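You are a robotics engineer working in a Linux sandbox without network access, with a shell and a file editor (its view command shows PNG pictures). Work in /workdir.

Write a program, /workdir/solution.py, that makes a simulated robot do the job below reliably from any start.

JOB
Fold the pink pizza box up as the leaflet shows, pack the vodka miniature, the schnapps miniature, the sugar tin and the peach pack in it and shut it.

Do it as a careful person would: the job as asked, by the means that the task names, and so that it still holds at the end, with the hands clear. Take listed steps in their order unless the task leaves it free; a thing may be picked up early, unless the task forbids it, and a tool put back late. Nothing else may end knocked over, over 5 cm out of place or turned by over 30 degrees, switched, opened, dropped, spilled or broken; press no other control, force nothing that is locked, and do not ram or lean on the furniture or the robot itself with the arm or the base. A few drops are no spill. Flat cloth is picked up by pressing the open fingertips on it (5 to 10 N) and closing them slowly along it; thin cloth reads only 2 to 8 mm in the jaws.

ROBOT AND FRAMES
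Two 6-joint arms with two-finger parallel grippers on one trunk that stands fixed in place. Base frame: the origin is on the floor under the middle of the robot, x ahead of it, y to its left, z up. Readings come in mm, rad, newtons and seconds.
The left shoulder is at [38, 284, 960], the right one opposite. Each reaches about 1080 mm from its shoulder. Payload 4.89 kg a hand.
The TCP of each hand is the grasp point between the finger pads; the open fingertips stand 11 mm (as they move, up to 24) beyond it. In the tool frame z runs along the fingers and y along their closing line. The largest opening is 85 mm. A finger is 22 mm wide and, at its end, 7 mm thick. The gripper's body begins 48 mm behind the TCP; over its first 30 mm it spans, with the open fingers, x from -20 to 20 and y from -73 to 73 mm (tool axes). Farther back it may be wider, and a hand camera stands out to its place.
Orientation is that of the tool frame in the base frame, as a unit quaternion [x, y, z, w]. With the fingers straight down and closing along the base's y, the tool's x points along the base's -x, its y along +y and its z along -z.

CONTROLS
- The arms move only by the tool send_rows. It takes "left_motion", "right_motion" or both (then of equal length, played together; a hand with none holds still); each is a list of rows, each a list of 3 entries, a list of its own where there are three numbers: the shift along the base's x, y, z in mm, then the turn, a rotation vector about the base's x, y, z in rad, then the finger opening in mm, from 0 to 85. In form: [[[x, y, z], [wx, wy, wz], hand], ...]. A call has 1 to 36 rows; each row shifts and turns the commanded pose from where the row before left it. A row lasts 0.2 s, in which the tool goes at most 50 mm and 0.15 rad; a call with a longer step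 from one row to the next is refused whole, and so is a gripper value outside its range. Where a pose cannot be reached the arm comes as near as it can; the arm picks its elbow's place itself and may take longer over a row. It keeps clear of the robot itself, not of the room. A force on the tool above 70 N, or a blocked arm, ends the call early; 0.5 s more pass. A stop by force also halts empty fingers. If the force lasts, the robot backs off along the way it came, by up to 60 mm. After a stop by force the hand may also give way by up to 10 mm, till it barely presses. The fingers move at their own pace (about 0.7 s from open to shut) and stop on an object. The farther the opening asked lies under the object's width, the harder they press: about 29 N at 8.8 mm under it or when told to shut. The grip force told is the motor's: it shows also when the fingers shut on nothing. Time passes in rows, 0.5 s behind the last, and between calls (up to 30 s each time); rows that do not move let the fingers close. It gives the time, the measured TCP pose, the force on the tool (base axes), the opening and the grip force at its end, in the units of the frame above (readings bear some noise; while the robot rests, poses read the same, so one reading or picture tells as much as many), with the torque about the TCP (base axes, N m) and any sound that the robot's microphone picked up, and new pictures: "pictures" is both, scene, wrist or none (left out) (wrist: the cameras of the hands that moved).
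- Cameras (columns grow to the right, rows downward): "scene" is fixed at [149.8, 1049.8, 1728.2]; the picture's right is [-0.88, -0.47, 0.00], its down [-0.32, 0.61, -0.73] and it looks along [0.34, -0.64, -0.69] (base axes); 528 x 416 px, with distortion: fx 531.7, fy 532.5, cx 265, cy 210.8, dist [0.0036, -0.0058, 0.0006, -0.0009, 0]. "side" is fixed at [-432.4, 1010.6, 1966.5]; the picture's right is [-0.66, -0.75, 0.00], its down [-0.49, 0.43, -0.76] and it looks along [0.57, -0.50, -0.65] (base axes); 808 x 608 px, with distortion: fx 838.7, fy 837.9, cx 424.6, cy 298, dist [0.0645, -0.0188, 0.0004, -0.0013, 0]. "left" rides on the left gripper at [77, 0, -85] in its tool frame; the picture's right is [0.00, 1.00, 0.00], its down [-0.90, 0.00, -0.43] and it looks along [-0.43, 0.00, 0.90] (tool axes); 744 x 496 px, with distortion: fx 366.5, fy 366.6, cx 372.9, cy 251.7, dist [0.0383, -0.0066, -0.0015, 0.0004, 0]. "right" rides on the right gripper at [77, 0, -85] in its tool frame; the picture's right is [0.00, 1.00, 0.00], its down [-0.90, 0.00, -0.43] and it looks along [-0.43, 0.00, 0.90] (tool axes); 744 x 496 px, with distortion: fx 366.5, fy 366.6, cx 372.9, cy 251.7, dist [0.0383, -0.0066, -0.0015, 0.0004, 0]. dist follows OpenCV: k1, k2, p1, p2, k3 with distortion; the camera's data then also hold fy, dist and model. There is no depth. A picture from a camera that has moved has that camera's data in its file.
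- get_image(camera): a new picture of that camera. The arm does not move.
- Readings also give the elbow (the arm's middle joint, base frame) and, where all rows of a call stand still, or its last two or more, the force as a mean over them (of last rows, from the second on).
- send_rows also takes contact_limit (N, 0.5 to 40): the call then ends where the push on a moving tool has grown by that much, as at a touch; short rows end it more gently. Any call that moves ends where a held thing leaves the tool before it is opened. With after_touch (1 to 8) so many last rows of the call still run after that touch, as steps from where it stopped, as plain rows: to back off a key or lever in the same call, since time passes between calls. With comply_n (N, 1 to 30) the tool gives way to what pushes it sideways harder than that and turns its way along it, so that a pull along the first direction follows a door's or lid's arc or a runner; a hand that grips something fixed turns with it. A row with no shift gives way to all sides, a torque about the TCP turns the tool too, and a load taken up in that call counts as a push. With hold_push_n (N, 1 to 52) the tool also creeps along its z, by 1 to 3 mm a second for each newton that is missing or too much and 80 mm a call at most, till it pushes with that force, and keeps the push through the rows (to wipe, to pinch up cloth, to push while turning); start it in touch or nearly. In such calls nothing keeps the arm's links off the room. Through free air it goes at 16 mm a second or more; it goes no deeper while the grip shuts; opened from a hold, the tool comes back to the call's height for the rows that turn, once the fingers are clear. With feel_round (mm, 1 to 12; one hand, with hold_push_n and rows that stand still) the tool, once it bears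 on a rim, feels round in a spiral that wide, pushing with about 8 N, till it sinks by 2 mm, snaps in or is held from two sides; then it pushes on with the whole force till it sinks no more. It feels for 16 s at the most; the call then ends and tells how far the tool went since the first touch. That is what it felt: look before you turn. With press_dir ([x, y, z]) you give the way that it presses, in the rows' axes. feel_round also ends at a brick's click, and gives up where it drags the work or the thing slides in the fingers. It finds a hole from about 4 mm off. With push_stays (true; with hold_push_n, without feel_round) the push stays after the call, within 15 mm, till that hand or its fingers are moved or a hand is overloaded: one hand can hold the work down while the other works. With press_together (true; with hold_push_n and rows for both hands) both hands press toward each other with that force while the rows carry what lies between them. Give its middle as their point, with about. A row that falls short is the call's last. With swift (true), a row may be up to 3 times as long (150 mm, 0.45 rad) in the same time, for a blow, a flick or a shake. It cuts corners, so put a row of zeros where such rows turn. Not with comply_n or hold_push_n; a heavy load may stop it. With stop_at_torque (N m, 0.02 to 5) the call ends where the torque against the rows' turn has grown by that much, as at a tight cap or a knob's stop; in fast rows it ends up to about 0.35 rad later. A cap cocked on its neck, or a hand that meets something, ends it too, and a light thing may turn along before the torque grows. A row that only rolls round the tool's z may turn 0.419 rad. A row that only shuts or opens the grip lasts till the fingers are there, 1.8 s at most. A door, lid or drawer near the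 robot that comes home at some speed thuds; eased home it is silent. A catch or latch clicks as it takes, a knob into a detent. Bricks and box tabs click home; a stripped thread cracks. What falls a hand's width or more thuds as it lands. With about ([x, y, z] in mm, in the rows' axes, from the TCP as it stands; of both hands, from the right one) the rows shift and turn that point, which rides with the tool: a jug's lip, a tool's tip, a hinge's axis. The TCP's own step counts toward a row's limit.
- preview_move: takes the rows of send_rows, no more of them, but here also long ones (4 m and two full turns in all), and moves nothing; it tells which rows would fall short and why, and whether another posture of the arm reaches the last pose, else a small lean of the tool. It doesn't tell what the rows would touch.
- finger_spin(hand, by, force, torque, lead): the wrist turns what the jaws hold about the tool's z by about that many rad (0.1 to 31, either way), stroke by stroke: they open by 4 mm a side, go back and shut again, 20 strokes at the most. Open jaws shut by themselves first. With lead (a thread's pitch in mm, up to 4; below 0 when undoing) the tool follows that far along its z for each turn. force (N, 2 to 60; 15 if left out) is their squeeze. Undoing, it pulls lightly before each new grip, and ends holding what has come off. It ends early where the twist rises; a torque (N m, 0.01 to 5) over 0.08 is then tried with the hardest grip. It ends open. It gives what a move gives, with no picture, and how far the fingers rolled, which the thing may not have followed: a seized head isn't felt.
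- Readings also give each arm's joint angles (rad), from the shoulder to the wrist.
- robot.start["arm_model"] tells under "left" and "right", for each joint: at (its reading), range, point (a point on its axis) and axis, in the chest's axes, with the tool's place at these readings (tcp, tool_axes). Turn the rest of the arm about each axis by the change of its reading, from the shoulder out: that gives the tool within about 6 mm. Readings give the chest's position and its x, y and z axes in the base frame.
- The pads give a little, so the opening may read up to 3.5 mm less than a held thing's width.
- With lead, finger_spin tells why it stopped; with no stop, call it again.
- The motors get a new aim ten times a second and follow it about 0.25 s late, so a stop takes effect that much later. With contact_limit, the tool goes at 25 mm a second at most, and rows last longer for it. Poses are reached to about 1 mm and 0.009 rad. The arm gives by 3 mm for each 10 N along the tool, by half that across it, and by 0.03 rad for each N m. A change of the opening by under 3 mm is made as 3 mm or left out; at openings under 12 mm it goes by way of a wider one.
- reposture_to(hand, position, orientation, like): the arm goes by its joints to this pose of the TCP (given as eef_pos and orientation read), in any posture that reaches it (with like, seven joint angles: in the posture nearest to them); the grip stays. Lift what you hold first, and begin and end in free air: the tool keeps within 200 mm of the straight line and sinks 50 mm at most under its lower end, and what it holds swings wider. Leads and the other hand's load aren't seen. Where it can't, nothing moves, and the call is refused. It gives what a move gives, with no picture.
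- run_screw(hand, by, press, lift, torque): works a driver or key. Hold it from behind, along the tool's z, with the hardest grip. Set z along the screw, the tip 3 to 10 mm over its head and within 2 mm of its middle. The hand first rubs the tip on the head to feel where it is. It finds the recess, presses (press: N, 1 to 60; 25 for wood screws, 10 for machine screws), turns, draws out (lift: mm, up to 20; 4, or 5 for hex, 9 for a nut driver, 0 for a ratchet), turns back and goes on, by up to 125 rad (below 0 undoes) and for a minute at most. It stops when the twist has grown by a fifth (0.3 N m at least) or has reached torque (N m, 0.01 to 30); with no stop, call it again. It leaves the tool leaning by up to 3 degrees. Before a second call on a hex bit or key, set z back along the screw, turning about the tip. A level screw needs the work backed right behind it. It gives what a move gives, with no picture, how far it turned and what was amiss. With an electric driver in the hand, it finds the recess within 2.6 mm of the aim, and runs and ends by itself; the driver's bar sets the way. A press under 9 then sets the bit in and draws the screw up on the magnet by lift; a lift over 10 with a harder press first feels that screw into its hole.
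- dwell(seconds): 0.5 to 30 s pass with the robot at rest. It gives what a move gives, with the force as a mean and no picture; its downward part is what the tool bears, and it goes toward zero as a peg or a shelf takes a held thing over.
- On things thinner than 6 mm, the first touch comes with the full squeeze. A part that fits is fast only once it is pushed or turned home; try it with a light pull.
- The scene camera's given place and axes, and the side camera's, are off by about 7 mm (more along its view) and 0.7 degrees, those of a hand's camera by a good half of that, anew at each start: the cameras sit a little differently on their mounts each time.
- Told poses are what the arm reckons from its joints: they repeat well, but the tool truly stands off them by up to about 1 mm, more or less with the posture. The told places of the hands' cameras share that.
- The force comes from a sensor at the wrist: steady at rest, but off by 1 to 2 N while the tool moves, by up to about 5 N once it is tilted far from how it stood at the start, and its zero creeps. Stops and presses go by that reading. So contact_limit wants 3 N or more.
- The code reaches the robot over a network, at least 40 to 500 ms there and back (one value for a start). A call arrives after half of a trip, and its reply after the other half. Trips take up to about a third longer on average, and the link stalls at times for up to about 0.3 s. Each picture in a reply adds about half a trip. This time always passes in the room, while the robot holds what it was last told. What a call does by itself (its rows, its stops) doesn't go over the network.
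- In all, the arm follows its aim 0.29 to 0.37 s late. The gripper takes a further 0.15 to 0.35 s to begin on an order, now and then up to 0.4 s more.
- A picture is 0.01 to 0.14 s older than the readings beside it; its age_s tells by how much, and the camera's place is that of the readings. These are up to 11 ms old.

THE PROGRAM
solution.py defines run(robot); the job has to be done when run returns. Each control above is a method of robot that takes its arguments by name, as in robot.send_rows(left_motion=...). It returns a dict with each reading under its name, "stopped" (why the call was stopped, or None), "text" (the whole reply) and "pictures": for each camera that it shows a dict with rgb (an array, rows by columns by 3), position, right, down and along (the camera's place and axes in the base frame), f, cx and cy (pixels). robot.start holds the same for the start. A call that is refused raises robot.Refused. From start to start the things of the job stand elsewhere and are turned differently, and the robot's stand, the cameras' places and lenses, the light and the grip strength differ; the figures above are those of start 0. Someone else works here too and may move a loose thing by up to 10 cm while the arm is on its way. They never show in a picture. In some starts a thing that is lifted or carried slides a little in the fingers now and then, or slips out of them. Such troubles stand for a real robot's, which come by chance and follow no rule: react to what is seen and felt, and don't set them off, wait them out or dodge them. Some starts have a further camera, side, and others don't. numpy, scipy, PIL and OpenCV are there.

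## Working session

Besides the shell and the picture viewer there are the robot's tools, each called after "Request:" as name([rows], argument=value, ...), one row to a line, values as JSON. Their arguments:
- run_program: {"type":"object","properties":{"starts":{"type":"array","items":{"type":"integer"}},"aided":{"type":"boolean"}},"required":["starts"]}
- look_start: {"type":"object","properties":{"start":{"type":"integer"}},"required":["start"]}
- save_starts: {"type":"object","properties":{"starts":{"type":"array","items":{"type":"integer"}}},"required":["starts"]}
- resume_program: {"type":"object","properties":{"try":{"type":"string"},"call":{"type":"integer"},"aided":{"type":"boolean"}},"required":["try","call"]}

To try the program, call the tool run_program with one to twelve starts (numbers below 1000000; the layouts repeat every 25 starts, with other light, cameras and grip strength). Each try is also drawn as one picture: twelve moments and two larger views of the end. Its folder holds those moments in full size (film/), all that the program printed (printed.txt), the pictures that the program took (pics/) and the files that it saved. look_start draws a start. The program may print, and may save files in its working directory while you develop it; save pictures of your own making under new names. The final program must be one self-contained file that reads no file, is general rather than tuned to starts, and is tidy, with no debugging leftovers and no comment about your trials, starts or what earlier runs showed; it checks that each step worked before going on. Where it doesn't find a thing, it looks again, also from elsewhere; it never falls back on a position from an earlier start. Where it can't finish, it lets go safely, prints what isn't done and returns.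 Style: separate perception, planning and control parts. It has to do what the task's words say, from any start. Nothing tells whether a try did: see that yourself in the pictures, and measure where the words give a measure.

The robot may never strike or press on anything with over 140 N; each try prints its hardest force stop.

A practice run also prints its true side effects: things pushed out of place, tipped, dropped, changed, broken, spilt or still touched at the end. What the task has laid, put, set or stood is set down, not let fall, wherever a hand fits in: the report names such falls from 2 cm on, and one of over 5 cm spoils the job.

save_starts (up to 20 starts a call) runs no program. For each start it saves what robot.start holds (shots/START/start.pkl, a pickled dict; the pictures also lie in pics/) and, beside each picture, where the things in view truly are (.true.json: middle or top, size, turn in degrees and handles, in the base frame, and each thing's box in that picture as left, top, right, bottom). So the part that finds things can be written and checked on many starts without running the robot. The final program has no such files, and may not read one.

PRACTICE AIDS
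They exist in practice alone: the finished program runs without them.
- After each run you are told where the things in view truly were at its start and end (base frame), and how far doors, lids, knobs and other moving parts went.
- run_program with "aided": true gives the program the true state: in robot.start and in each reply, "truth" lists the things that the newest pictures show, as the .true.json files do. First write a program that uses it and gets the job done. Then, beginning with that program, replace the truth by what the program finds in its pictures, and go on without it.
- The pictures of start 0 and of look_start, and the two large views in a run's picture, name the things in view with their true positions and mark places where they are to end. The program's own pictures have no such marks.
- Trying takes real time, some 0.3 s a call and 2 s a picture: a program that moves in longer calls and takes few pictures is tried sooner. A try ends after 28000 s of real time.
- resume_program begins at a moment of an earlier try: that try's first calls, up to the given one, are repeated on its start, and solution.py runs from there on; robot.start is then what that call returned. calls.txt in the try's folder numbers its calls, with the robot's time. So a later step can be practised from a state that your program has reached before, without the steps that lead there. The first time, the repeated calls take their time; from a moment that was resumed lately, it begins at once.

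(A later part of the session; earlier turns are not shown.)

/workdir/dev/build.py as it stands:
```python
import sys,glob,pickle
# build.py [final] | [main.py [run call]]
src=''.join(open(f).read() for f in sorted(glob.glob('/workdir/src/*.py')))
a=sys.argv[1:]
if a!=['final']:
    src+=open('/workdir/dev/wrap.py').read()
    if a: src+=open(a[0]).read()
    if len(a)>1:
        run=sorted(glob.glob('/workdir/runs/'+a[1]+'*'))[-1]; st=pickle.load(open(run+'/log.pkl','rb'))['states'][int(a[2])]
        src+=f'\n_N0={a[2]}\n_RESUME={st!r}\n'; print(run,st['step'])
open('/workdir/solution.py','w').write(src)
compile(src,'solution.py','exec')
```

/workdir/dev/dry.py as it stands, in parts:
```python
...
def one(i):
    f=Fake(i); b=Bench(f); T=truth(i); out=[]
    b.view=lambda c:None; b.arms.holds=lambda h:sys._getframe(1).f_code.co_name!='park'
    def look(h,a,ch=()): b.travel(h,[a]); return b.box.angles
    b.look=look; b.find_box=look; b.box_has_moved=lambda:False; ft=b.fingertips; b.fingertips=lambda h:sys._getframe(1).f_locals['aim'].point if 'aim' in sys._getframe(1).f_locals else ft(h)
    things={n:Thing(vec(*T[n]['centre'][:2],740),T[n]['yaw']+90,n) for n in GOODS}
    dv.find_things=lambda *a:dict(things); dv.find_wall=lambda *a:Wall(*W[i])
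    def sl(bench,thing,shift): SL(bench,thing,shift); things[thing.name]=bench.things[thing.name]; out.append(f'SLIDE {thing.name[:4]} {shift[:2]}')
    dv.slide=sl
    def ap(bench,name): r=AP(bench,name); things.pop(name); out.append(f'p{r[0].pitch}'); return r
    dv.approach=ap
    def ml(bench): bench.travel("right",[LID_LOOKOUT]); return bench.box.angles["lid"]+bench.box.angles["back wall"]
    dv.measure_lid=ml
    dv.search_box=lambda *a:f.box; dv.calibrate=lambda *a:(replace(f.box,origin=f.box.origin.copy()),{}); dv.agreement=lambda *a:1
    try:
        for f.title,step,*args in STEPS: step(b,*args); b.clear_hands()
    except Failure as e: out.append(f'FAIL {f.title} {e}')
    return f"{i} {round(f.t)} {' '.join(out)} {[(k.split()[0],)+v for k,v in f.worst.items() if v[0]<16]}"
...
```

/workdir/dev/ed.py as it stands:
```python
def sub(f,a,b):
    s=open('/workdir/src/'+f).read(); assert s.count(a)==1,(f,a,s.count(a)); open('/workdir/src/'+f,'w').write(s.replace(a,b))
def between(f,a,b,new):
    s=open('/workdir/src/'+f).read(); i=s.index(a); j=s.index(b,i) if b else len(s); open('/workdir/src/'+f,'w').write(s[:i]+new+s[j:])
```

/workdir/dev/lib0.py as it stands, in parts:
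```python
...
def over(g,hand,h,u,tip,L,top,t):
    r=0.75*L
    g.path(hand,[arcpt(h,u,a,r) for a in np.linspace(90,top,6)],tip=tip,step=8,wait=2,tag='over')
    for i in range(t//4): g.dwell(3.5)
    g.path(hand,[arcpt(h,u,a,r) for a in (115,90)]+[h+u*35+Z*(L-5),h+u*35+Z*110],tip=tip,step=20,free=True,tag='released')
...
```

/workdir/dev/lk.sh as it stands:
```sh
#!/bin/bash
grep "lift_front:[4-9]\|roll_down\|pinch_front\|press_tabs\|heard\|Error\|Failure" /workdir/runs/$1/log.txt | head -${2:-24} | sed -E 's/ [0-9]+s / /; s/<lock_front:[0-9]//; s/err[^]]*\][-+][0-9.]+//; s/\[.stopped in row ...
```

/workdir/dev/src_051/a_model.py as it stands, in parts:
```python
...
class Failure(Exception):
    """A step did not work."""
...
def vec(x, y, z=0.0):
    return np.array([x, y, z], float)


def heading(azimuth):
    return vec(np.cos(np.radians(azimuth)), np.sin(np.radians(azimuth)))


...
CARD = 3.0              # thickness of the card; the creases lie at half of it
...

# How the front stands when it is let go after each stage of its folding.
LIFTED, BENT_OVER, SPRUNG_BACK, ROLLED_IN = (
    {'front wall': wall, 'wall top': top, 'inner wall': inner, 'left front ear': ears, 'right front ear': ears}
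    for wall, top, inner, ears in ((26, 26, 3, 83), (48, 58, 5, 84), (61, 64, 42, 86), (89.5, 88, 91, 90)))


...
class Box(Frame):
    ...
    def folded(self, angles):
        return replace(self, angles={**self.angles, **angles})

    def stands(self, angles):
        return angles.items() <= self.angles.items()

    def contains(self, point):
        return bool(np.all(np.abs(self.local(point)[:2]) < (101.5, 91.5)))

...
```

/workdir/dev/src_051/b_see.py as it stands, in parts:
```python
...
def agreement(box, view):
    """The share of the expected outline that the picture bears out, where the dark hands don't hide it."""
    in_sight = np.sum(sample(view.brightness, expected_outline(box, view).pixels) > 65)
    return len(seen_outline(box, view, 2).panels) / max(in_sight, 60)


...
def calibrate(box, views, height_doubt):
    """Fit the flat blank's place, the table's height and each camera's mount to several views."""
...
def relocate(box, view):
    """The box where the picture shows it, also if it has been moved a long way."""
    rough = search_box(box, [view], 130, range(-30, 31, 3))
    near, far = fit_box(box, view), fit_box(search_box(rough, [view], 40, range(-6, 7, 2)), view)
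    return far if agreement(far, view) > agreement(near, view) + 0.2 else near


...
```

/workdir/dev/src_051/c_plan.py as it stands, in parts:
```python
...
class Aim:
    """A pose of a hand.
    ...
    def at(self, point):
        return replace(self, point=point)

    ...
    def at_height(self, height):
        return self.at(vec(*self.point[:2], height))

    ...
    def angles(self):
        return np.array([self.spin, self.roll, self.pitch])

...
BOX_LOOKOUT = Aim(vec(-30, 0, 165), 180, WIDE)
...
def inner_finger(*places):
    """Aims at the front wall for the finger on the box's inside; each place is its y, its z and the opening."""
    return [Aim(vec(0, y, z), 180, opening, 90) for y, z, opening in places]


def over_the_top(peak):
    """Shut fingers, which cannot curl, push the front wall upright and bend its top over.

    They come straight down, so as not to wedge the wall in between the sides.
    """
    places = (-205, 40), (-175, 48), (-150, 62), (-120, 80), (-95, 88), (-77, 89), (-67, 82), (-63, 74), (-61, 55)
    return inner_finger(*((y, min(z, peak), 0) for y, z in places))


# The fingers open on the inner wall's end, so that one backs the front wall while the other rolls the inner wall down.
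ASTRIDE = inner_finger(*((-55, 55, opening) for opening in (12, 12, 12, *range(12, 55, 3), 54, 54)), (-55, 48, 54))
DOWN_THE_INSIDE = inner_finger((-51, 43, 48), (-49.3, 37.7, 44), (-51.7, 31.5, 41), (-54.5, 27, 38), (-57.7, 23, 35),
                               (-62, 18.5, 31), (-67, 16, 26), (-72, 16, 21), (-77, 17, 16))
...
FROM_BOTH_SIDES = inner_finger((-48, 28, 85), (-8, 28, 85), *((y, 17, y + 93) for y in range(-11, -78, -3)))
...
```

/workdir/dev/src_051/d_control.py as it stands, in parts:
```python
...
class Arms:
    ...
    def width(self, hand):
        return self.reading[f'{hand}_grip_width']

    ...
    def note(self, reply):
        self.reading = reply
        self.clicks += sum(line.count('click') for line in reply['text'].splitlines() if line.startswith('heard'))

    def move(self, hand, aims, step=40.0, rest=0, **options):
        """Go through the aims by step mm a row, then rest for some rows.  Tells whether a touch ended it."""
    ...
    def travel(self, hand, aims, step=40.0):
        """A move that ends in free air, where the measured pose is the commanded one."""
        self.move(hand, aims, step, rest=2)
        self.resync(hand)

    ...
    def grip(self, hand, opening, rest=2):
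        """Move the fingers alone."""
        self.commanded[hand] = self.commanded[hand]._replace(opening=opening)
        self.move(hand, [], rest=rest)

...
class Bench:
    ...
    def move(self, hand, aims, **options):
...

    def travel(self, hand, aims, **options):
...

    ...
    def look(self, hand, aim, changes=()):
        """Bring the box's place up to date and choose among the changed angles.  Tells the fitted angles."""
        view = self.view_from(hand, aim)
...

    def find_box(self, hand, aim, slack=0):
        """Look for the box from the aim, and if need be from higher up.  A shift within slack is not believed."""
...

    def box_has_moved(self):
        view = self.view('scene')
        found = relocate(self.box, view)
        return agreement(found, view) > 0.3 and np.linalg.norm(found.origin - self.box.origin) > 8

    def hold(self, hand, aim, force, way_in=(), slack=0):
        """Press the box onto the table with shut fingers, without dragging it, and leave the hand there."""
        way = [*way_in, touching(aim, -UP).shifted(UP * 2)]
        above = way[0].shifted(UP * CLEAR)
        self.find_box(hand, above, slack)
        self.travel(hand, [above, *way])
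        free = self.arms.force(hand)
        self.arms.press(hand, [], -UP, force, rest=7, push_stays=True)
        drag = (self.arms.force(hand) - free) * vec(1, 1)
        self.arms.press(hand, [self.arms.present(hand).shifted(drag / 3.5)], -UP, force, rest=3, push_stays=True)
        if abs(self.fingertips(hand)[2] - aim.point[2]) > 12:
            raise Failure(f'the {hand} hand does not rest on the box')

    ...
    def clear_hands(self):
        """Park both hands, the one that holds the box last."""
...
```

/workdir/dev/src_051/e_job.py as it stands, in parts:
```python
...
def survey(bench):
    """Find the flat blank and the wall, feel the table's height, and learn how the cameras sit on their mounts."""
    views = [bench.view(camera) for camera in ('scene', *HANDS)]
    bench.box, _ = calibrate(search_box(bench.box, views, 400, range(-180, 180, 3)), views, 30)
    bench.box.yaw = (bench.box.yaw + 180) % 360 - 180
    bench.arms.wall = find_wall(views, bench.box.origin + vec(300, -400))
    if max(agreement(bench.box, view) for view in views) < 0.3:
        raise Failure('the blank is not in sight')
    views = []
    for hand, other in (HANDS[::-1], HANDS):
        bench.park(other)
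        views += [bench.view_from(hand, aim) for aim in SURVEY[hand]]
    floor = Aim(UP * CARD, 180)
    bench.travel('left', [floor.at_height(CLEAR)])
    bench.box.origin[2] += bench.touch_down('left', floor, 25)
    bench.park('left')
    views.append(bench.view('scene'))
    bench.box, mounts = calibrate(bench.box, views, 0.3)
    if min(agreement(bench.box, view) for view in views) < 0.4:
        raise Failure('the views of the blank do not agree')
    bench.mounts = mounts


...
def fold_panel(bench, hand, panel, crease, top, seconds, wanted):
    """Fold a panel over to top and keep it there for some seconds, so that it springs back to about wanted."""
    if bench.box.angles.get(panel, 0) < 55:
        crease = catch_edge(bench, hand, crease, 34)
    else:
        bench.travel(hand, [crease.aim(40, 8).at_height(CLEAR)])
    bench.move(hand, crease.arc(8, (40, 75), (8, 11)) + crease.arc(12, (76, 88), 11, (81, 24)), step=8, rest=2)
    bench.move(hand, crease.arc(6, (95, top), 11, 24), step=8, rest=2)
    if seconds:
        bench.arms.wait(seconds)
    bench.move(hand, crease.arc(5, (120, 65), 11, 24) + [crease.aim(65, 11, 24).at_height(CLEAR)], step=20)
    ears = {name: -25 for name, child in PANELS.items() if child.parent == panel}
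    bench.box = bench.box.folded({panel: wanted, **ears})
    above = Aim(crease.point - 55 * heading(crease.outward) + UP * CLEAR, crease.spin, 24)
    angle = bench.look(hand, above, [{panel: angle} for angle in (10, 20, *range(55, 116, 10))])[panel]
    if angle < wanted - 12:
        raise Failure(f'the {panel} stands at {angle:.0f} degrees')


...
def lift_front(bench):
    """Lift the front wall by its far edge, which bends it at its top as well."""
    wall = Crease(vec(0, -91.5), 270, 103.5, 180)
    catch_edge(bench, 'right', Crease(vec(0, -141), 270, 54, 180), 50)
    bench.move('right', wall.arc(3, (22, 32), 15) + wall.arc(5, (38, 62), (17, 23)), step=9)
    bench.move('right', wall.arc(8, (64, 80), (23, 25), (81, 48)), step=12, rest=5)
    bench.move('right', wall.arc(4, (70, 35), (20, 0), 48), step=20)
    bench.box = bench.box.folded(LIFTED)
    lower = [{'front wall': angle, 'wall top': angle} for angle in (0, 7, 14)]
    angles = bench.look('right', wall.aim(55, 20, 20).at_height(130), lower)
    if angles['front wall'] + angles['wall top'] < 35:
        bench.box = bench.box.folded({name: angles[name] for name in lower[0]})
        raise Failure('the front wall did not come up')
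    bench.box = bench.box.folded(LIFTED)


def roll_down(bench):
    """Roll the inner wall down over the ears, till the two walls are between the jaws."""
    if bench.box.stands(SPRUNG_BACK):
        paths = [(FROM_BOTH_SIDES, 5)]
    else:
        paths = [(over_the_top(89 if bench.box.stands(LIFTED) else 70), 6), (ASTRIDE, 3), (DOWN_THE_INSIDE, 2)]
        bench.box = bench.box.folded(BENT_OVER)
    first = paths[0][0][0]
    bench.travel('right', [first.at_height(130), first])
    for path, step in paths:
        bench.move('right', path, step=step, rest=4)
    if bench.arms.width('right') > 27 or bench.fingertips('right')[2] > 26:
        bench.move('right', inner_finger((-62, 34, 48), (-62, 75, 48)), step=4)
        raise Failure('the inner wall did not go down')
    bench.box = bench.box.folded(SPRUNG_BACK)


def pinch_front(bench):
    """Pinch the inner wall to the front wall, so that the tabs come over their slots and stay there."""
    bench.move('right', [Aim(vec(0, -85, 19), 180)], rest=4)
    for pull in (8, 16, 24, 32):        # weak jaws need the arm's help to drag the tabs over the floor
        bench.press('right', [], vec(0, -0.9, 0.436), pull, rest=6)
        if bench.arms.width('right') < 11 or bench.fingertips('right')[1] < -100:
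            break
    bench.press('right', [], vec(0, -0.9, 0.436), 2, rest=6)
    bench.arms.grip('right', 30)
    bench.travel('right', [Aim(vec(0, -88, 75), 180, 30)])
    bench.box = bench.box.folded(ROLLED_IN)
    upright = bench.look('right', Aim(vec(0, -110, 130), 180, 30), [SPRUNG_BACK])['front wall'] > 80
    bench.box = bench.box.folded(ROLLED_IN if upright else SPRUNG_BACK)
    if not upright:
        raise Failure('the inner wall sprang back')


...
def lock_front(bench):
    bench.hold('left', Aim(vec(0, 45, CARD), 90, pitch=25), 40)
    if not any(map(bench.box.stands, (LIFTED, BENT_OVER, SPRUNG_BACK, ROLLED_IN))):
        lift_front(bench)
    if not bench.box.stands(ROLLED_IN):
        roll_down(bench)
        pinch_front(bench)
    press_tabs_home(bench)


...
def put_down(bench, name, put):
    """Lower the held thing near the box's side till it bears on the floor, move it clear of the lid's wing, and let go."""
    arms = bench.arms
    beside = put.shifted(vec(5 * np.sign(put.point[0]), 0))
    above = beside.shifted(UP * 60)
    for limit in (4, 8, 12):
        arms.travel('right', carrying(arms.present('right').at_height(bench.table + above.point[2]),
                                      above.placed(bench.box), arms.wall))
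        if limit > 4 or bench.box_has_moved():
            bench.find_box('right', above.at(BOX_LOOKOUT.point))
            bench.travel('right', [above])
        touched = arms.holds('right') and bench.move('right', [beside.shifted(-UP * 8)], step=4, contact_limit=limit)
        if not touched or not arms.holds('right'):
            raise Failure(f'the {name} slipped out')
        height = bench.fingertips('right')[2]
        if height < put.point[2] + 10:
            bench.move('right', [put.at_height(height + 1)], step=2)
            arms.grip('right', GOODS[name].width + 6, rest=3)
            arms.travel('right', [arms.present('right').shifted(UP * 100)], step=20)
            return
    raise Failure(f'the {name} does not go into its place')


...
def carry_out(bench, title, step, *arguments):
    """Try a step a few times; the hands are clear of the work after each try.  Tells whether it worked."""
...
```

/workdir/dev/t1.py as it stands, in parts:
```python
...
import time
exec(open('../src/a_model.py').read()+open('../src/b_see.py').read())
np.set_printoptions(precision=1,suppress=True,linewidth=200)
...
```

```bash
cd /workdir && python3 - <<'E'
import sys; sys.path.insert(0,'dev')
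from ed import *
between('c_plan.py','def over_the_top','# The fingers open on the inner','''def over_the_top(bend):
    """Shut fingers, which cannot curl, push the front wall upright and bend its top over.

    The more the top is bent already, the tighter their arc.  They end it straight down,
    so as not to wedge the wall in between the sides.
    """
    radius = np.interp(bend, [20, 31, 60], [86, 75, 62])
    arc = [vec(-98.5, CARD / 2) + radius * heading(angle) for angle in range(130, 49, -10)]
    return inner_finger((-205, 38, 0), (-175, 44, 0), *((min(y, -62), max(z, 55), 0) for y, z, _ in arc), (-61, 55, 0))


''')
sub('a_model.py','''    def stands(self, angles):
        return angles.items() <= self.angles.items()

''','')
sub('a_model.py','((26, 26, 3, 83), (48, 58, 5, 84),','((24, 27, 2, 83), (46, 64, 4, 84),')
sub('e_job.py','''    if angles['front wall'] + angles['wall top'] < 35:
        bench.box = bench.box.folded({name: angles[name] for name in lower[0]})
        raise Failure('the front wall did not come up')
    bench.box = bench.box.folded(LIFTED)
''','''    bench.box = bench.box.folded({name: angles[name] for name in FRONT})
    if bench.box.fold(*FRONT) < 38:
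        raise Failure('the front wall did not come up')
''')
between('e_job.py','    if bench.box.stands(SPRUNG_BACK):','def pinch_front','''    if bench.box.fold('inner wall') > 25:
        paths = [(FROM_BOTH_SIDES[:2], 5, None), (FROM_BOTH_SIDES[2:], 5, 30)]
    else:
        paths = [(over_the_top(bench.box.fold('wall top', 'inner wall')), 6, None), (ASTRIDE, 3, None), (DOWN_THE_INSIDE, 2, 25)]
        bench.box = bench.box.folded(BENT_OVER)
    first = paths[0][0][0]
    bench.travel('right', [first.at_height(130), first])
    for path, step, limit in paths:
        blocked = bench.move('right', path, step=step, rest=4, **({'contact_limit': limit} if limit else {}))
    if blocked or bench.arms.width('right') > 27:
        bench.move('right', inner_finger((-62, 75, 48)), step=4)
        raise Failure('the inner wall did not go down')
    bench.box = bench.box.folded(SPRUNG_BACK)


''')
between('e_job.py','def roll_down','def pinch_front','''def roll_down(bench):
    """Roll the inner wall down over the ears, till the two walls are between the jaws."""
    if bench.box.fold('inner wall') > 25:
        way_down = FROM_BOTH_SIDES
        bench.travel('right', [way_down[0].at_height(130), way_down[0]])
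    else:
        way_over, way_down = over_the_top(bench.box.fold('wall top', 'inner wall')), DOWN_THE_INSIDE
        bench.travel('right', [way_over[0].at_height(130), way_over[0]])
        bench.box = bench.box.folded(BENT_OVER)
        bench.move('right', way_over, step=6, rest=4)
        bench.move('right', ASTRIDE, step=3, rest=2)
    if bench.move('right', way_down, step=2, rest=4, contact_limit=25) or bench.arms.width('right') > 27:
        bench.arms.grip('right', 48)
        bench.travel('right', [Aim(vec(0, -88, 75), 180, 48)], step=8)
        raise Failure('the inner wall did not go down')
    bench.box = bench.box.folded(SPRUNG_BACK)


''')
sub('e_job.py','''    if not any(map(bench.box.stands, (LIFTED, BENT_OVER, SPRUNG_BACK, ROLLED_IN))):
        lift_front(bench)
    if not bench.box.stands(ROLLED_IN):''','''    if bench.box.fold(*FRONT) < 38:
        lift_front(bench)
    if bench.box.fold('inner wall') < 80:''')
sub('a_model.py','''    def contains(self, point):''','''    def fold(self, *panels):
        """How far the panels are folded, all told."""
        return sum(self.angles.get(panel, 0) for panel in panels)

    def contains(self, point):''')
sub('a_model.py','''# How the front stands when it is let go after each stage of its folding.
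LIFTED, BENT_OVER, SPRUNG_BACK, ROLLED_IN = (
    {'front wall': wall, 'wall top': top, 'inner wall': inner, 'left front ear': ears, 'right front ear': ears}
    for wall, top, inner, ears in ''','''# How the front stands when it is let go after each stage of its folding.
FRONT = 'front wall', 'wall top', 'inner wall'
LIFTED, BENT_OVER, SPRUNG_BACK, ROLLED_IN = (
    {**dict(zip(FRONT, folds)), 'left front ear': ears, 'right front ear': ears}
    for *folds, ears in ''')
sub('e_job.py',"if bench.box.angles.get(panel, 0) < 55:","if bench.box.fold(panel) < 55:")
sub('e_job.py','''    views.append(bench.view('scene'))
    bench.box, mounts = calibrate(bench.box, views, 0.3)
    if min(agreement(bench.box, view) for view in views) < 0.4:''','''    bench.box, mounts = calibrate(bench.box, [*views, bench.view('scene')], 0.3)
    if min(agreement(bench.box, view) for view in views) < 0.4:''')
between('d_control.py','    def box_has_moved','    def hold(','''    def box_seen_in_place(self):
        """Whether the scene camera, which an arm may block, shows the box where it is believed to be."""
        view = self.view('scene')
        found = relocate(self.box, view)
        return agreement(found, view) > 0.4 and np.linalg.norm(found.origin - self.box.origin) < 10

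''')
sub('e_job.py','''        if limit > 4 or bench.box_has_moved():
            bench.find_box('right', above.at(BOX_LOOKOUT.point))''','''        if limit > 4 or not bench.box_seen_in_place():
            bench.find_box('right', above.at(BOX_LOOKOUT.point), slack=8)''')
s=open('dev/dry.py').read().replace("b.box_has_moved=lambda:False","b.box_seen_in_place=lambda:False").replace("def look(h,a,ch=()):","def look(h,a,ch=(),slack=0):"); open('dev/dry.py','w').write(s)
E
dev/from.sh 051_start32 lock lock; grep -n "put_down" runs/051_start37/log.txt | head -8 | cut -c1-170
```

```text
call 108
307:293 805s put_down:6<pack:4 R[-49.5 40.4 69.4] p-0 g44.0/19 F[0.3 0.1 -0.6] err[0.4 -1.5 0. ]-0.4 vodk[-42. 41. 74.]y360t0
308:294 0s box_has_moved:1<put_down:8 PIC scene err[0.4 -1.5 0. ]-0.4
311:297 811s put_down:10<pack:4 R[-50.2 40.1 69.6] p0 g44.0/20 F[0.2 -0.3 0.1] err[0.3 -5.7 0. ]-0.1 vodk[-42. 40. 74.]y0t0
312:298 815s put_down:11<pack:4 R[-50.2 40.2 8.9] p0 g44.0/20 F[-0.4 -0.2 2.1] err[0.3 -5.7 0. ]-0.1 vodk[-42. 41. 14.]y0t0
313:299 816s put_down:16<pack:4 R[-45.3 40.2 10.3] p-0 g44.0/19 F[-0.3 0.4 0.2] err[0.3 -5.7 0. ]-0.1 vodk[-37. 40. 15.]y0t1
314:300 818s grip:3<put_down:17 R[-45.3 40.2 11.2] p-0 g50.3 F[-0.5 0.2 0.5] err[0.3 -5.7 0. ]-0.1 vodk[-37. 40. 13.]y0t0
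315:301 821s put_down:18<pack:4 R[-45.3 40.1 111.2] p-0 g50.3 F[-0. 0.3 0.2] err[0.2 -5.7 0. ]-0.1
330:315 851s put_down:6<pack:4 R[-51.7 -24.5 69.2] p0 g44.0/19 F[0.4 -0.2 -0.7] err[0.4 -1.3 0. ]-0.4 schn[-43. -24. 74.]y360t0
```

Request:
resume_program(try="051_start32", call=108, aided=true)

```text
start 32: the program ran to its end; ended at 366 s after 37 calls; force stops 0; side effects: none; picture: runs/052_start32/film.png
truly, at the start (base frame, mm): pink pizza box middle [685.0, 221.0, 741.0], turned 49.0 degrees; vodka miniature middle [788.0, -283.0, 750.0], turned -34.0 degrees; pink pizza box inside top [684.0, 222.0, 743.0], turned 49.0 degrees; schnapps miniature middle [729.0, -158.0, 750.0], turned -34.0 degrees; sugar tin middle [622.0, -42.0, 750.0], turned 112.0 degrees; peach pack middle [857.0, -162.0, 750.0], turned -56.0 degrees; pink pizza box left back ear middle [515.0, 203.0, 741.0], turned to 0.0 degrees (shut 90.0, open 0.0); pink pizza box left lid wing middle [436.0, 286.0, 741.0], turned to 0.0 degrees (shut 90.0, open 0.0); pink pizza box back wall middle [598.0, 298.0, 741.0], turned to -0.0 degrees (shut 90.0, open 0.0); pink pizza box lid middle [515.0, 371.0, 741.0], turned to 0.0 degrees (shut 90.0, open 0.0); pink pizza box left side middle [602.0, 126.0, 741.0], turned to 0.0 degrees (shut 90.0, open 0.0); pink pizza box lid flap middle [435.0, 442.0, 741.0], turned to 0.0 degrees (shut 90.0, open 0.0); pink pizza box right back ear middle [682.0, 392.0, 741.0], turned to 0.0 degrees (shut 90.0, open 0.0); pink pizza box right lid wing middle [590.0, 460.0, 741.0], turned to 0.0 degrees (shut 90.0, open 0.0); pink pizza box left front ear middle [690.0, 48.0, 741.0], turned to -0.0 degrees (shut 90.0, open 0.0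); pink pizza box right side middle [769.0, 315.0, 741.0], turned to 0.0 degrees (shut 90.0, open 0.0)
truly, at the end (base frame, mm): pink pizza box middle [684.0, 220.0, 741.0], turned 48.0 degrees; vodka miniature middle [788.0, -283.0, 750.0], turned -34.0 degrees; pink pizza box inside top [683.0, 222.0, 743.0], turned 48.0 degrees; schnapps miniature middle [729.0, -158.0, 750.0], turned -34.0 degrees; sugar tin middle [622.0, -42.0, 750.0], turned 112.0 degrees; peach pack middle [857.0, -162.0, 750.0], turned -56.0 degrees; pink pizza box lid flap middle [436.0, 444.0, 741.0], turned to 0.0 degrees (shut 90.0, open 0.0); pink pizza box right lid wing middle [591.0, 461.0, 742.0], turned to 0.0 degrees (shut 90.0, open 0.0); pink pizza box lid middle [515.0, 373.0, 741.0], turned to -0.0 degrees (shut 90.0, open 0.0); pink pizza box left side middle [616.0, 145.0, 766.0], turned to 89.9 degrees (shut 90.0, open 0.0); pink pizza box left lid wing middle [435.0, 289.0, 742.0], turned to 0.0 degrees (shut 90.0, open 0.0); pink pizza box left back ear middle [524.0, 213.0, 766.0], turned to -22.4 degrees (shut 90.0, open 0.0); pink pizza box left front ear middle [701.0, 108.0, 766.0], turned to 89.6 degrees (shut 90.0, open 0.0); pink pizza box right back ear middle [672.0, 378.0, 766.0], turned to -16.2 degrees (shut 90.0, open 0.0); pink pizza box back wall middle [598.0, 298.0, 741.0], turned to 0.0 degrees (shut 90.0, open 0.0)
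truly, parts that move: pink pizza box left back ear turns from 90 (shut) to 0 (open) degrees: 0 at the start, -46.4 to 0 on the way, -22.4 at the end; pink pizza box left lid wing turns from 90 (shut) to 0 (open) degrees: 0 at the start, 0 to 0 on the way, 0 at the end; pink pizza box back wall turns from 90 (shut) to 0 (open) degrees: -0 at the start, -0 to -0 on the way, 0 at the end; pink pizza box lid turns from 90 (shut) to 0 (open) degrees: 0 at the start, 0 to 0 on the way, -0 at the end; pink pizza box left side turns from 90 (shut) to 0 (open) degrees: 0 at the start, 0 to 151.2 on the way, 89.9 at the end; pink pizza box lid flap turns from 90 (shut) to 0 (open) degrees: 0 at the start, 0 to 0 on the way, 0 at the end; pink pizza box right back ear turns from 90 (shut) to 0 (open) degrees: 0 at the start, -35.6 to 0 on the way, -16.2 at the end; pink pizza box right lid wing turns from 90 (shut) to 0 (open) degrees: 0 at the start, 0 to 0 on the way, 0 at the end
calls 145 cpu 1
```

```bash
cd /workdir && dev/lk.sh 052_start32 14
```

```text
122 lift_front:4 R[-0.2 -88.9 75.2] p1 g85.1 F[-1.1 -3.3 2. ]  LS=88 RS=86 FW=38 WT=43
123 lift_front:5 R[0.2 -82.3 80.4] p1 g48.8 F[-1.1 -2.1 1.4]  LS=86 RS=84 LFE=86 RFE=85 FW=62 WT=37 IW=8
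124 lift_front:6 R[-0.5 -152.7 61.6] p4 g48.4 F[0.2 0.2 0. ]  LFE=83 RFE=81 FW=30 WT=20 IW=1
127 roll_down:7 R[0.4 -206.1 39.5] p5 g0.0 F[-0.4 -0.3 0.3] 
128 roll_down:9 R[0. -59.7 62.4] p-0 g0.0 F[-0.1 1.6 5.1]  LS=85 LFE=96 RFE=98 FW=90 WT=64 IW=12
129 roll_down:9 R[-0.2 -59.6 56.9] p-0 g0.0 F[-0.2 1.1 4.5]  LS=86 RS=86 RFE=96 FW=89 WT=74
130 roll_down:10 R[-0.8 -80.9 50. ] p0 g54.7 F[-1. 1. 4.]  LS=89 RS=89 LFE=92 RFE=92 FW=87 WT=88 IW=10
131 roll_down:11 R[-0.5 -76.6 24.8] p0 g33.1/5 F[-0.6 0.2 1.5] STOP18 the held thing left th  LS=90 RS=90 LFE=90 RFE=90 FW=90 WT=98 IW=38
132 roll_down:11 R[0.5 -83.5 19.5] p-0 g20.9/24 F[1.5 3.2 4. ]  FW=89 WT=95 IW=65
133 pinch_front:2 R[0.4 -84.1 19.4] p0 g19.6/35 F[2.3 2.6 3. ]  WT=89 IW=74
137 grip:3<pinch_front:8 R[-0.1 -89.8 21.7] p0 g30.4 F[0.2 0.4 0.1]  WT=76 IW=103
138 pinch_front:9 R[0.1 -87.4 74.8] p0 g30.4 F[0.2 0.3 0. ]  WT=77 IW=102
141 press_tabs_home:2 R[-0.2 -86. 80. ] p0 g0.0 F[-0.1 0.1 0.3] 
142 press_tabs_home:3 R[0.6 -85.7 56.3] p0 g0.0 F[0.5 -0.1 0.3] 
```

```bash
cd /workdir && cat > dev/m_x.py <<'E'
def _main(bench):
    def roll_down_test():
        w=over_the_top(33); bench.travel('right',[w[0].at_height(130),w[0]]); bench.move('right',w,step=6,rest=4); bench.move('right',ASTRIDE,step=3,rest=2)
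        bench.arms.grip('right',48); bench.travel('right',[Aim(vec(0,-88,75),180,48)],step=8); bench.travel('right',[Aim(vec(0,-88,175),180,48)])
    def roll_down_out():
        bench.arms.grip('right',30); bench.travel('right',[Aim(vec(0,-88,75),180,30)]); bench.box=bench.box.folded(ROLLED_IN)
        _P.note('roll_down look',bench.look('right', Aim(vec(0, -110, 130), 180, 30), [SPRUNG_BACK])['front wall']); bench.box=bench.box.folded(SPRUNG_BACK)
    roll_down_test()
    bench.box=bench.box.folded(BENT_OVER); roll_down(bench); roll_down_out(); bench.clear_hands()
    carry_out(bench,'lock',lock_front)
E
python3 dev/build.py dev/m_x.py 051_start32 126
```

```text
/workdir/runs/051_start32 lock_front:5
```

Request:
resume_program(try="051_start32", call=126, aided=true)

```text
start 32: the program ran to its end; ended at 596 s after 103 calls; force stops 0; side effects: none; picture: runs/053_start32/film.png
truly, at the start (base frame, mm): pink pizza box middle [685.0, 221.0, 741.0], turned 49.0 degrees; vodka miniature middle [788.0, -283.0, 750.0], turned -34.0 degrees; pink pizza box inside top [684.0, 222.0, 743.0], turned 49.0 degrees; schnapps miniature middle [729.0, -158.0, 750.0], turned -34.0 degrees; sugar tin middle [622.0, -42.0, 750.0], turned 112.0 degrees; peach pack middle [857.0, -162.0, 750.0], turned -56.0 degrees; pink pizza box left back ear middle [515.0, 203.0, 741.0], turned to 0.0 degrees (shut 90.0, open 0.0); pink pizza box left lid wing middle [436.0, 286.0, 741.0], turned to 0.0 degrees (shut 90.0, open 0.0); pink pizza box back wall middle [598.0, 298.0, 741.0], turned to -0.0 degrees (shut 90.0, open 0.0); pink pizza box lid middle [515.0, 371.0, 741.0], turned to 0.0 degrees (shut 90.0, open 0.0); pink pizza box left side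 middle [602.0, 126.0, 741.0], turned to 0.0 degrees (shut 90.0, open 0.0); pink pizza box lid flap middle [435.0, 442.0, 741.0], turned to 0.0 degrees (shut 90.0, open 0.0); pink pizza box right back ear middle [682.0, 392.0, 741.0], turned to 0.0 degrees (shut 90.0, open 0.0); pink pizza box right lid wing middle [590.0, 460.0, 741.0], turned to 0.0 degrees (shut 90.0, open 0.0); pink pizza box left front ear middle [690.0, 48.0, 741.0], turned to -0.0 degrees (shut 90.0, open 0.0); pink pizza box right side middle [769.0, 315.0, 741.0], turned to 0.0 degrees (shut 90.0, open 0.0)
truly, at the end (base frame, mm): pink pizza box middle [684.0, 221.0, 742.0], turned 48.0 degrees; vodka miniature middle [788.0, -283.0, 750.0], turned -34.0 degrees; pink pizza box inside top [683.0, 222.0, 743.0], turned 48.0 degrees; schnapps miniature middle [729.0, -158.0, 750.0], turned -34.0 degrees; sugar tin middle [622.0, -42.0, 750.0], turned 112.0 degrees; peach pack middle [857.0, -162.0, 750.0], turned -56.0 degrees; pink pizza box lid flap middle [437.0, 446.0, 742.0], turned to 0.0 degrees (shut 90.0, open 0.0); pink pizza box right lid wing middle [592.0, 462.0, 742.0], turned to 0.0 degrees (shut 90.0, open 0.0); pink pizza box lid middle [516.0, 374.0, 741.0], turned to 0.0 degrees (shut 90.0, open 0.0); pink pizza box left lid wing middle [435.0, 290.0, 742.0], turned to 0.0 degrees (shut 90.0, open 0.0); pink pizza box left side middle [615.0, 145.0, 766.0], turned to 88.0 degrees (shut 90.0, open 0.0); pink pizza box left back ear middle [524.0, 214.0, 766.0], turned to -22.3 degrees (shut 90.0, open 0.0); pink pizza box left front ear middle [703.0, 105.0, 767.0], turned to 82.6 degrees (shut 90.0, open 0.0); pink pizza box right back ear middle [674.0, 380.0, 765.0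], turned to -16.1 degrees (shut 90.0, open 0.0); pink pizza box back wall middle [598.0, 299.0, 742.0], turned to -0.0 degrees (shut 90.0, open 0.0)
truly, parts that move: pink pizza box left back ear turns from 90 (shut) to 0 (open) degrees: 0 at the start, -22.4 to 0 on the way, -22.3 at the end; pink pizza box left lid wing turns from 90 (shut) to 0 (open) degrees: 0 at the start, 0 to 0 on the way, 0 at the end; pink pizza box back wall turns from 90 (shut) to 0 (open) degrees: -0 at the start, -0 to -0 on the way, -0 at the end; pink pizza box lid turns from 90 (shut) to 0 (open) degrees: 0 at the start, 0 to 0 on the way, 0 at the end; pink pizza box left side turns from 90 (shut) to 0 (open) degrees: 0 at the start, 0 to 90.1 on the way, 88 at the end; pink pizza box lid flap turns from 90 (shut) to 0 (open) degrees: 0 at the start, 0 to 0 on the way, 0 at the end; pink pizza box right back ear turns from 90 (shut) to 0 (open) degrees: 0 at the start, -16.2 to 0 on the way, -16.1 at the end; pink pizza box right lid wing turns from 90 (shut) to 0 (open) degrees: 0 at the start, 0 to 0 on the way, 0 at the end
Trying to lock: the inner wall did not go down.
Trying to lock: the tabs did not click.
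Trying to lock: the tabs did not click.
Trying to lock: the tabs did not click.
calls 229 cpu 4
```

```bash
cd /workdir && dev/lk.sh 053_start32 40 | cut -c1-130
```

```text
127 roll_down_test:1<_main:7 R[0.5 -204.9 38.8] p5 g0.0 F[-0.3 0. 0.2]  LS=87 RS=85 LFE=83 RFE=81 LBE=-22 RBE=-16 FW=20 WT=33 IW=1
128 roll_down_test:1<_main:7 R[-0.1 -61.1 61.2] p-0 g0.0 F[-0.3 0.3 5. ]  LS=86 LFE=96 RFE=99 FW=91 WT=67 IW=10
129 roll_down_test:1<_main:7 R[-0.1 -60.5 57.6] p-0 g0.0 F[-1.1 0.1 4.8]  LS=87 RS=86 WT=73
130 roll_down_test:1<_main:7 R[0.1 -81.4 51. ] p0 g54.7 F[-1.7 1.6 3.9]  LS=89 RS=89 LFE=93 RFE=93 FW=87 WT=87
131 grip:3<roll_down_test:2 R[0.3 -81. 48.8] p0 g48.4 F[-1. 1.9 3.6]  LFE=89 RFE=89 FW=84 WT=91 IW=11
132 roll_down_test:2<_main:7 R[-0.6 -87.5 75.5] p1 g48.1 F[0.1 -0.6 0.6]  FW=81 WT=67 IW=4
133 roll_down_test:2<_main:7 R[0.5 -88. 175.3] p4 g48.1 F[-0.1 0.2 -0.4]  RS=88 LFE=86 RFE=85 FW=51 WT=50 IW=1
134 roll_down:7<_main:8 R[0.6 -205.3 38.6] p5 g0.0 F[0.3 0.3 0. ] 
135 roll_down:9<_main:8 R[-0.1 -61.3 55.8] p-0 g0.0 F[0.4 -1. 2. ]  LFE=90 RFE=95 FW=90 WT=80 IW=6
136 roll_down:10<_main:8 R[-0.3 -82.1 49.7] p-0 g54.4 F[-1.7 0.7 3.8]  RS=89 LFE=89 RFE=89 FW=84 WT=91 IW=9
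137 roll_down:11<_main:8 R[-0. -83.5 20.3] p-0 g20.9/25 F[1. 3.4 6. ]  LS=90 RS=90 FW=89 WT=96 IW=64
138 grip:3<roll_down_out:1 R[0.5 -83.5 21.5] p0 g30.8 F[0.2 2.2 2.7]  WT=95 IW=56
139 roll_down_out:1<_main:8 R[-0.8 -87.8 74.5] p0 g30.4 F[0.6 0.5 -0.2]  LS=89 RS=88 LFE=87 RFE=86 FW=52 WT=56 IW=33
   # roll_down look 52.19109550052699
151 roll_down:4 R[0. -90. 28.4] p0 g84.8 F[0.6 0.3 0. ] 
152 roll_down:11 R[0.3 -65.5 16.4] p-0 g55.3 F[-0.2 -0.1 -0.8]  RS=86 LFE=88 RFE=87 FW=70
153 roll_down:11 R[0.5 -85. 19.6] p0 g45.2/20 F[-1.5 -2. 0.8]  LS=88 LFE=87 RFE=86 FW=59 WT=42 IW=48
154 grip:3<roll_down:12 R[0.1 -84.7 19.3] p-0 g48.1 F[0.6 0.4 -0.4]  LFE=86 RFE=84 FW=52 WT=45 IW=33
155 roll_down:13 R[0.5 -87.9 74.7] p0 g48.1 F[0.4 -0. -0.2] 
167 roll_down:4 R[-0. -91.3 28.2] p0 g85.1 F[0.3 0.3 0.2] 
168 roll_down:11 R[0.7 -67.3 21.3] p-0 g56.9/5 F[-0.8 -5.2 6.7]  RS=86 WT=41 IW=26
169 roll_down:11 R[0.9 -87.5 22.2] p0 g16.7/4 F[0.9 -6.3 8.7]  LS=88 RFE=84 WT=37 IW=4
170 pinch_front:2 R[0.8 -82.4 27.5] p0 g11.2/30 F[-3.4 2.2 15.5]  RS=84 RFE=85 FW=63 WT=31 IW=-5
176 grip:3<pinch_front:8 R[0.6 -94.1 30.7] p-0 g30.4 F[0.3 0.3 0.5]  RS=83 FW=52 WT=44 IW=8
177 pinch_front:9 R[0.4 -88.4 75.7] p1 g30.4 F[0.2 0.4 -0.5] 
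180 press_tabs_home:2 R[-0.2 -85.9 80.5] p2 g0.0 F[0.5 -0.2 0.9]  LFE=83 RFE=81 FW=44 WT=57 IW=15
181 press_tabs_home:3 R[0. -86.2 55.8] p2 g0.0 F[-0.5 -0. 2. ]  LFE=83 FW=36 WT=77 IW=27
192 roll_down:4 R[0.3 -90.5 29. ] p1 g85.1 F[0.1 0.6 0.3] 
193 roll_down:11 R[0.2 -65.4 16.7] p-0 g54.7 F[0.1 0.3 -0.5]  FW=31
194 roll_down:11 R[0.5 -84.6 17.7] p1 g16.0 F[0.2 1.1 0.7]  FW=19
195 pinch_front:2 R[0.7 -83. 18.9] p1 g3.6/36 F[1.1 3.8 0. ]  FW=18 WT=64 IW=9
198 grip:3<pinch_front:8 R[0.9 -82.8 19.5] p1 g30.1 F[-0.1 0.4 0.2]  FW=26 WT=62 IW=8
199 pinch_front:9 R[-0.1 -87.8 75.6] p2 g30.1 F[0.2 0.3 -0.8]  FW=29 WT=58
202 press_tabs_home:2 R[0.1 -85.8 79.1] p1 g0.0 F[-0.2 0.5 0.2] 
203 press_tabs_home:3 R[0.5 -86.2 56.6] p1 g0.0 F[0.2 0.6 0.1]  FW=30 IW=9
212 roll_down:4 R[1. -89.5 28.3] p0 g84.8 F[0.4 0.3 0.1] 
213 roll_down:11 R[-0.5 -65.3 16.7] p0 g54.7 F[0.2 0.5 0. ] 
214 roll_down:11 R[-0.1 -83.7 16.6] p0 g16.0 F[0.9 3.2 -0.7]  FW=16 WT=57 IW=15
215 pinch_front:2 R[-0.2 -80.3 17.3] p0 g2.9/35 F[1. 10.2 -0.1]  FW=11 WT=52 IW=26
218 grip:3<pinch_front:8 R[-0.6 -81.1 17.3] p0 g30.1 F[0.2 0.5 -0.1]  FW=16 IW=16
```

```bash
cd /workdir && ls && ls dev | head -100 && wc -l src/*.py && cat dev/build.py
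```

```text
dev
pics
runs
shots
solution.py
src
start0
build.py
common.py
dry.py
dv.py
ed.py
from.sh
jumps.py
lib0.py
lk.sh
m.png
m2.png
m_from.py
m_survey.py
m_x.py
mont.py
nine.py
ortho.py
reach.py
sec.sh
src_034
src_036
src_038
src_041
src_042
src_051
t1.py
t2.py
t_acc.py
t_ang.py
t_catch.py
t_col.py
t_find.py
t_items.py
t_items2.py
t_lay.py
t_lid.py
t_look.py
t_put.py
t_refind.py
t_var.py
t_x.py
t_y.py
tab.py
walls.pkl
wrap.py
  183 src/a_model.py
  302 src/b_see.py
  360 src/c_plan.py
  194 src/d_control.py
  415 src/e_job.py
 1454 total
import sys,glob,pickle
# build.py [final] | [main.py [run call]]
src=''.join(open(f).read() for f in sorted(glob.glob('/workdir/src/*.py')))
a=sys.argv[1:]
if a!=['final']:
    src+=open('/workdir/dev/wrap.py').read()
    if a: src+=open(a[0]).read()
    if len(a)>1:
        run=sorted(glob.glob('/workdir/runs/'+a[1]+'*'))[-1]; st=pickle.load(open(run+'/log.pkl','rb'))['states'][int(a[2])]
        src+=f'\n_N0={a[2]}\n_RESUME={st!r}\n'; print(run,st['step'])
open('/workdir/solution.py','w').write(src)
compile(src,'solution.py','exec')
```

```bash
cd /workdir && cat src/a_model.py
```

```text
"""Fold the pizza box from its flat blank, pack the four things into it and shut it.

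Lengths are in mm, angles in degrees, forces in N.  The box frame has its origin on the
table under the middle of the box's floor, x toward the right side and y toward the lid.
"""
import re
from collections import namedtuple
from colorsys import rgb_to_hsv
from dataclasses import dataclass, field, replace
from itertools import product

import cv2
import numpy as np
from scipy.ndimage import gaussian_filter1d, map_coordinates
from scipy.optimize import least_squares
from scipy.spatial import KDTree
from scipy.spatial.transform import Rotation

HANDS = ('left', 'right')
UP = np.array([0.0, 0.0, 1.0])


class Failure(Exception):
    """A step did not work."""


# ======================================================================================
# Geometry and the models of the blank and the goods
# ======================================================================================

def vec(x, y, z=0.0):
    return np.array([x, y, z], float)


def heading(azimuth):
    return vec(np.cos(np.radians(azimuth)), np.sin(np.radians(azimuth)))


def azimuth_of(direction):
    return float(np.degrees(np.arctan2(direction[1], direction[0])))


def turned(degrees):
    """Rotation matrix of a rotation vector given in degrees."""
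    return Rotation.from_rotvec(np.radians(degrees)).as_matrix()


Panel = namedtuple('Panel', 'parent hinge outward outline')


def blank_panels():
    """The flat blank.

    A panel folds up from its parent about a line through hinge, across its outward azimuth.
    The floor and the back wall both count from the table, on which the crease between them lies.
    """
    def strip(parent, y0, y1, half0, half1=None):
        half1 = half1 or half0
        return Panel(parent, (0, y0), 90 if y1 > y0 else 270,
                     [(-half0, y0), (half0, y0), (half1, y1), (-half1, y1)])

    panels = {
        'floor': strip(None, 91.5, -91.5, 101.5),
        'front wall': strip('floor', -91.5, -140.7, 103),
        'wall top': strip('front wall', -140.7, -147.4, 98.5),
        'inner wall': strip('wall top', -147.4, -195, 98.5, 96),
        'back wall': strip(None, 91.5, 140.6, 101.5),
        'lid': strip('back wall', 140.6, 313.6, 97),
        'flap': strip('lid', 313.6, 354, 92, 80),
    }
    paired = {
        'side': ('floor', (101.5, 0), 0, [(101.5, -88.2), (150.5, -88.2), (150.5, 88.2), (101.5, 88.2)]),
        'front ear': ('{} side', (0, -88.2), 270,
                      [(104.5, -88.2), (148.5, -88.2), (148.5, -128), (138.5, -148), (104.5, -148)]),
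        'back ear': ('{} side', (0, 88.2), 90,
                     [(104.5, 88.2), (148.5, 88.2), (148.5, 124), (138.5, 144), (104.5, 144)]),
        'tab': ('inner wall', (0, -195), 270, [(40, -195), (73, -195), (71, -198), (42, -198)]),
        'wing': ('lid', (97, 0), 0, [(97, 147), (105, 148.5), (115, 154), (123, 163), (131, 176),
                                     (138, 191), (138, 291), (97, 306)]),
    }
    for side, sign in (('right', 1), ('left', -1)):
        for name, (parent, (hx, hy), outward, outline) in paired.items():
            panels[f'{side} {name}'] = Panel(parent.format(side), (sign * hx, hy), (90 + sign * (outward - 90)) % 360,
                                             [(sign * x, y) for x, y in outline])
    return panels


PANELS = blank_panels()
CARD = 3.0              # thickness of the card; the creases lie at half of it
SHUT = 177.5            # swing of the lid, up from the table and over, from which on it counts as shut
USUAL_TABLE = 740.0     # first guess of the table's height, which is then measured

# How the front stands when it is let go after each stage of its folding.
FRONT = 'front wall', 'wall top', 'inner wall'
LIFTED, BENT_OVER, SPRUNG_BACK, ROLLED_IN = (
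    {**dict(zip(FRONT, folds)), 'left front ear': ears, 'right front ear': ears}
    for *folds, ears in ((24, 27, 2, 83), (46, 64, 4, 84), (61, 64, 42, 86), (89.5, 88, 91, 90)))


@dataclass
class Frame:
    """A level frame on the table."""
    origin: np.ndarray
    yaw: float

    def place(self, point):
        """A point of this frame in the base frame."""
        return self.origin + np.asarray(point, float) @ turned(UP * self.yaw).T

    def local(self, point):
        return (np.asarray(point, float) - self.origin) @ turned(UP * self.yaw)


@dataclass
class Box(Frame):
    """Where the box stands and how far each crease is folded."""
    angles: dict = field(default_factory=dict)

    def folded(self, angles):
        return replace(self, angles={**self.angles, **angles})

    def fold(self, *panels):
        """How far the panels are folded, all told."""
        return sum(self.angles.get(panel, 0) for panel in panels)

    def contains(self, point):
        return bool(np.all(np.abs(self.local(point)[:2]) < (101.5, 91.5)))

    def frames(self):
        """For each panel, the rotation and shift from the flat blank to the base frame."""
        frames = {None: (turned(UP * self.yaw), self.origin)}
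        for name, panel in PANELS.items():
            rotation, shift = frames[panel.parent]
            if self.angles.get(name):
                hinge = vec(*panel.hinge, CARD / 2)
                fold = turned(heading(panel.outward - 90) * self.angles[name])
                rotation, shift = rotation @ fold, shift + rotation @ (hinge - fold @ hinge)
            frames[name] = rotation, shift
        return [frames[name] for name in PANELS]

    def carry(self, panel_numbers, points):
        """Points of the flat blank, each on the panel with the given number, in the base frame."""
        rotations, shifts = map(np.array, zip(*self.frames()))
        return np.einsum('nij,...nj->...ni', rotations[panel_numbers], points) + shifts[panel_numbers]


def prism(outline, bottom, top):
    return [(x, sign * y, z) for x, y in outline for sign in (-1, 1) for z in (bottom, top)]


# hull: corners, the long axis along x; hues: the range of its colour; grip: x of the grip point;
# turns: the turns under which it can be gripped; slot: its place in the box; spin: the hand's there.
Kind = namedtuple('Kind', 'hull hues width grip turns slot spin')
BOTTLE = np.array(prism([(-47, 19), (-44, 22), (20, 22)], 5, 16) + prism([(-45, 18), (18, 18)], 0, 21)
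                  + prism([(47, 6.5)], 4.5, 16.5))
TIN = np.array(prism([26.5 * heading(angle)[:2] for angle in range(0, 181, 15)], 1, 19.5))
CARTON = np.array(prism([(-37.5, 24), (37.5, 24)], 0, 20))
GOODS = {
    'vodka miniature': Kind(BOTTLE, (18, 45), 44, -9, (0, 180), vec(-36, 40), 180),
    'schnapps miniature': Kind(BOTTLE, (-15, 18), 44, -9, (0, 180), vec(-38.5, -24), 180),
    'sugar tin': Kind(TIN, (-60, 15), 53, 0, range(0, 360, 15), vec(45, 45), 205),
    'peach pack': Kind(CARTON, (32, 65), 48, 0, (0, 180), vec(48, -25), 180),
}


@dataclass
class Thing(Frame):
    """One of the goods as it lies on the table."""
    name: str

    @property
    def kind(self):
        return GOODS[self.name]


@dataclass
class Wall:
    """The wall at the table's right end."""
    normal: np.ndarray
    offset: float

    def distance(self, points):
        return points @ self.normal - self.offset
```

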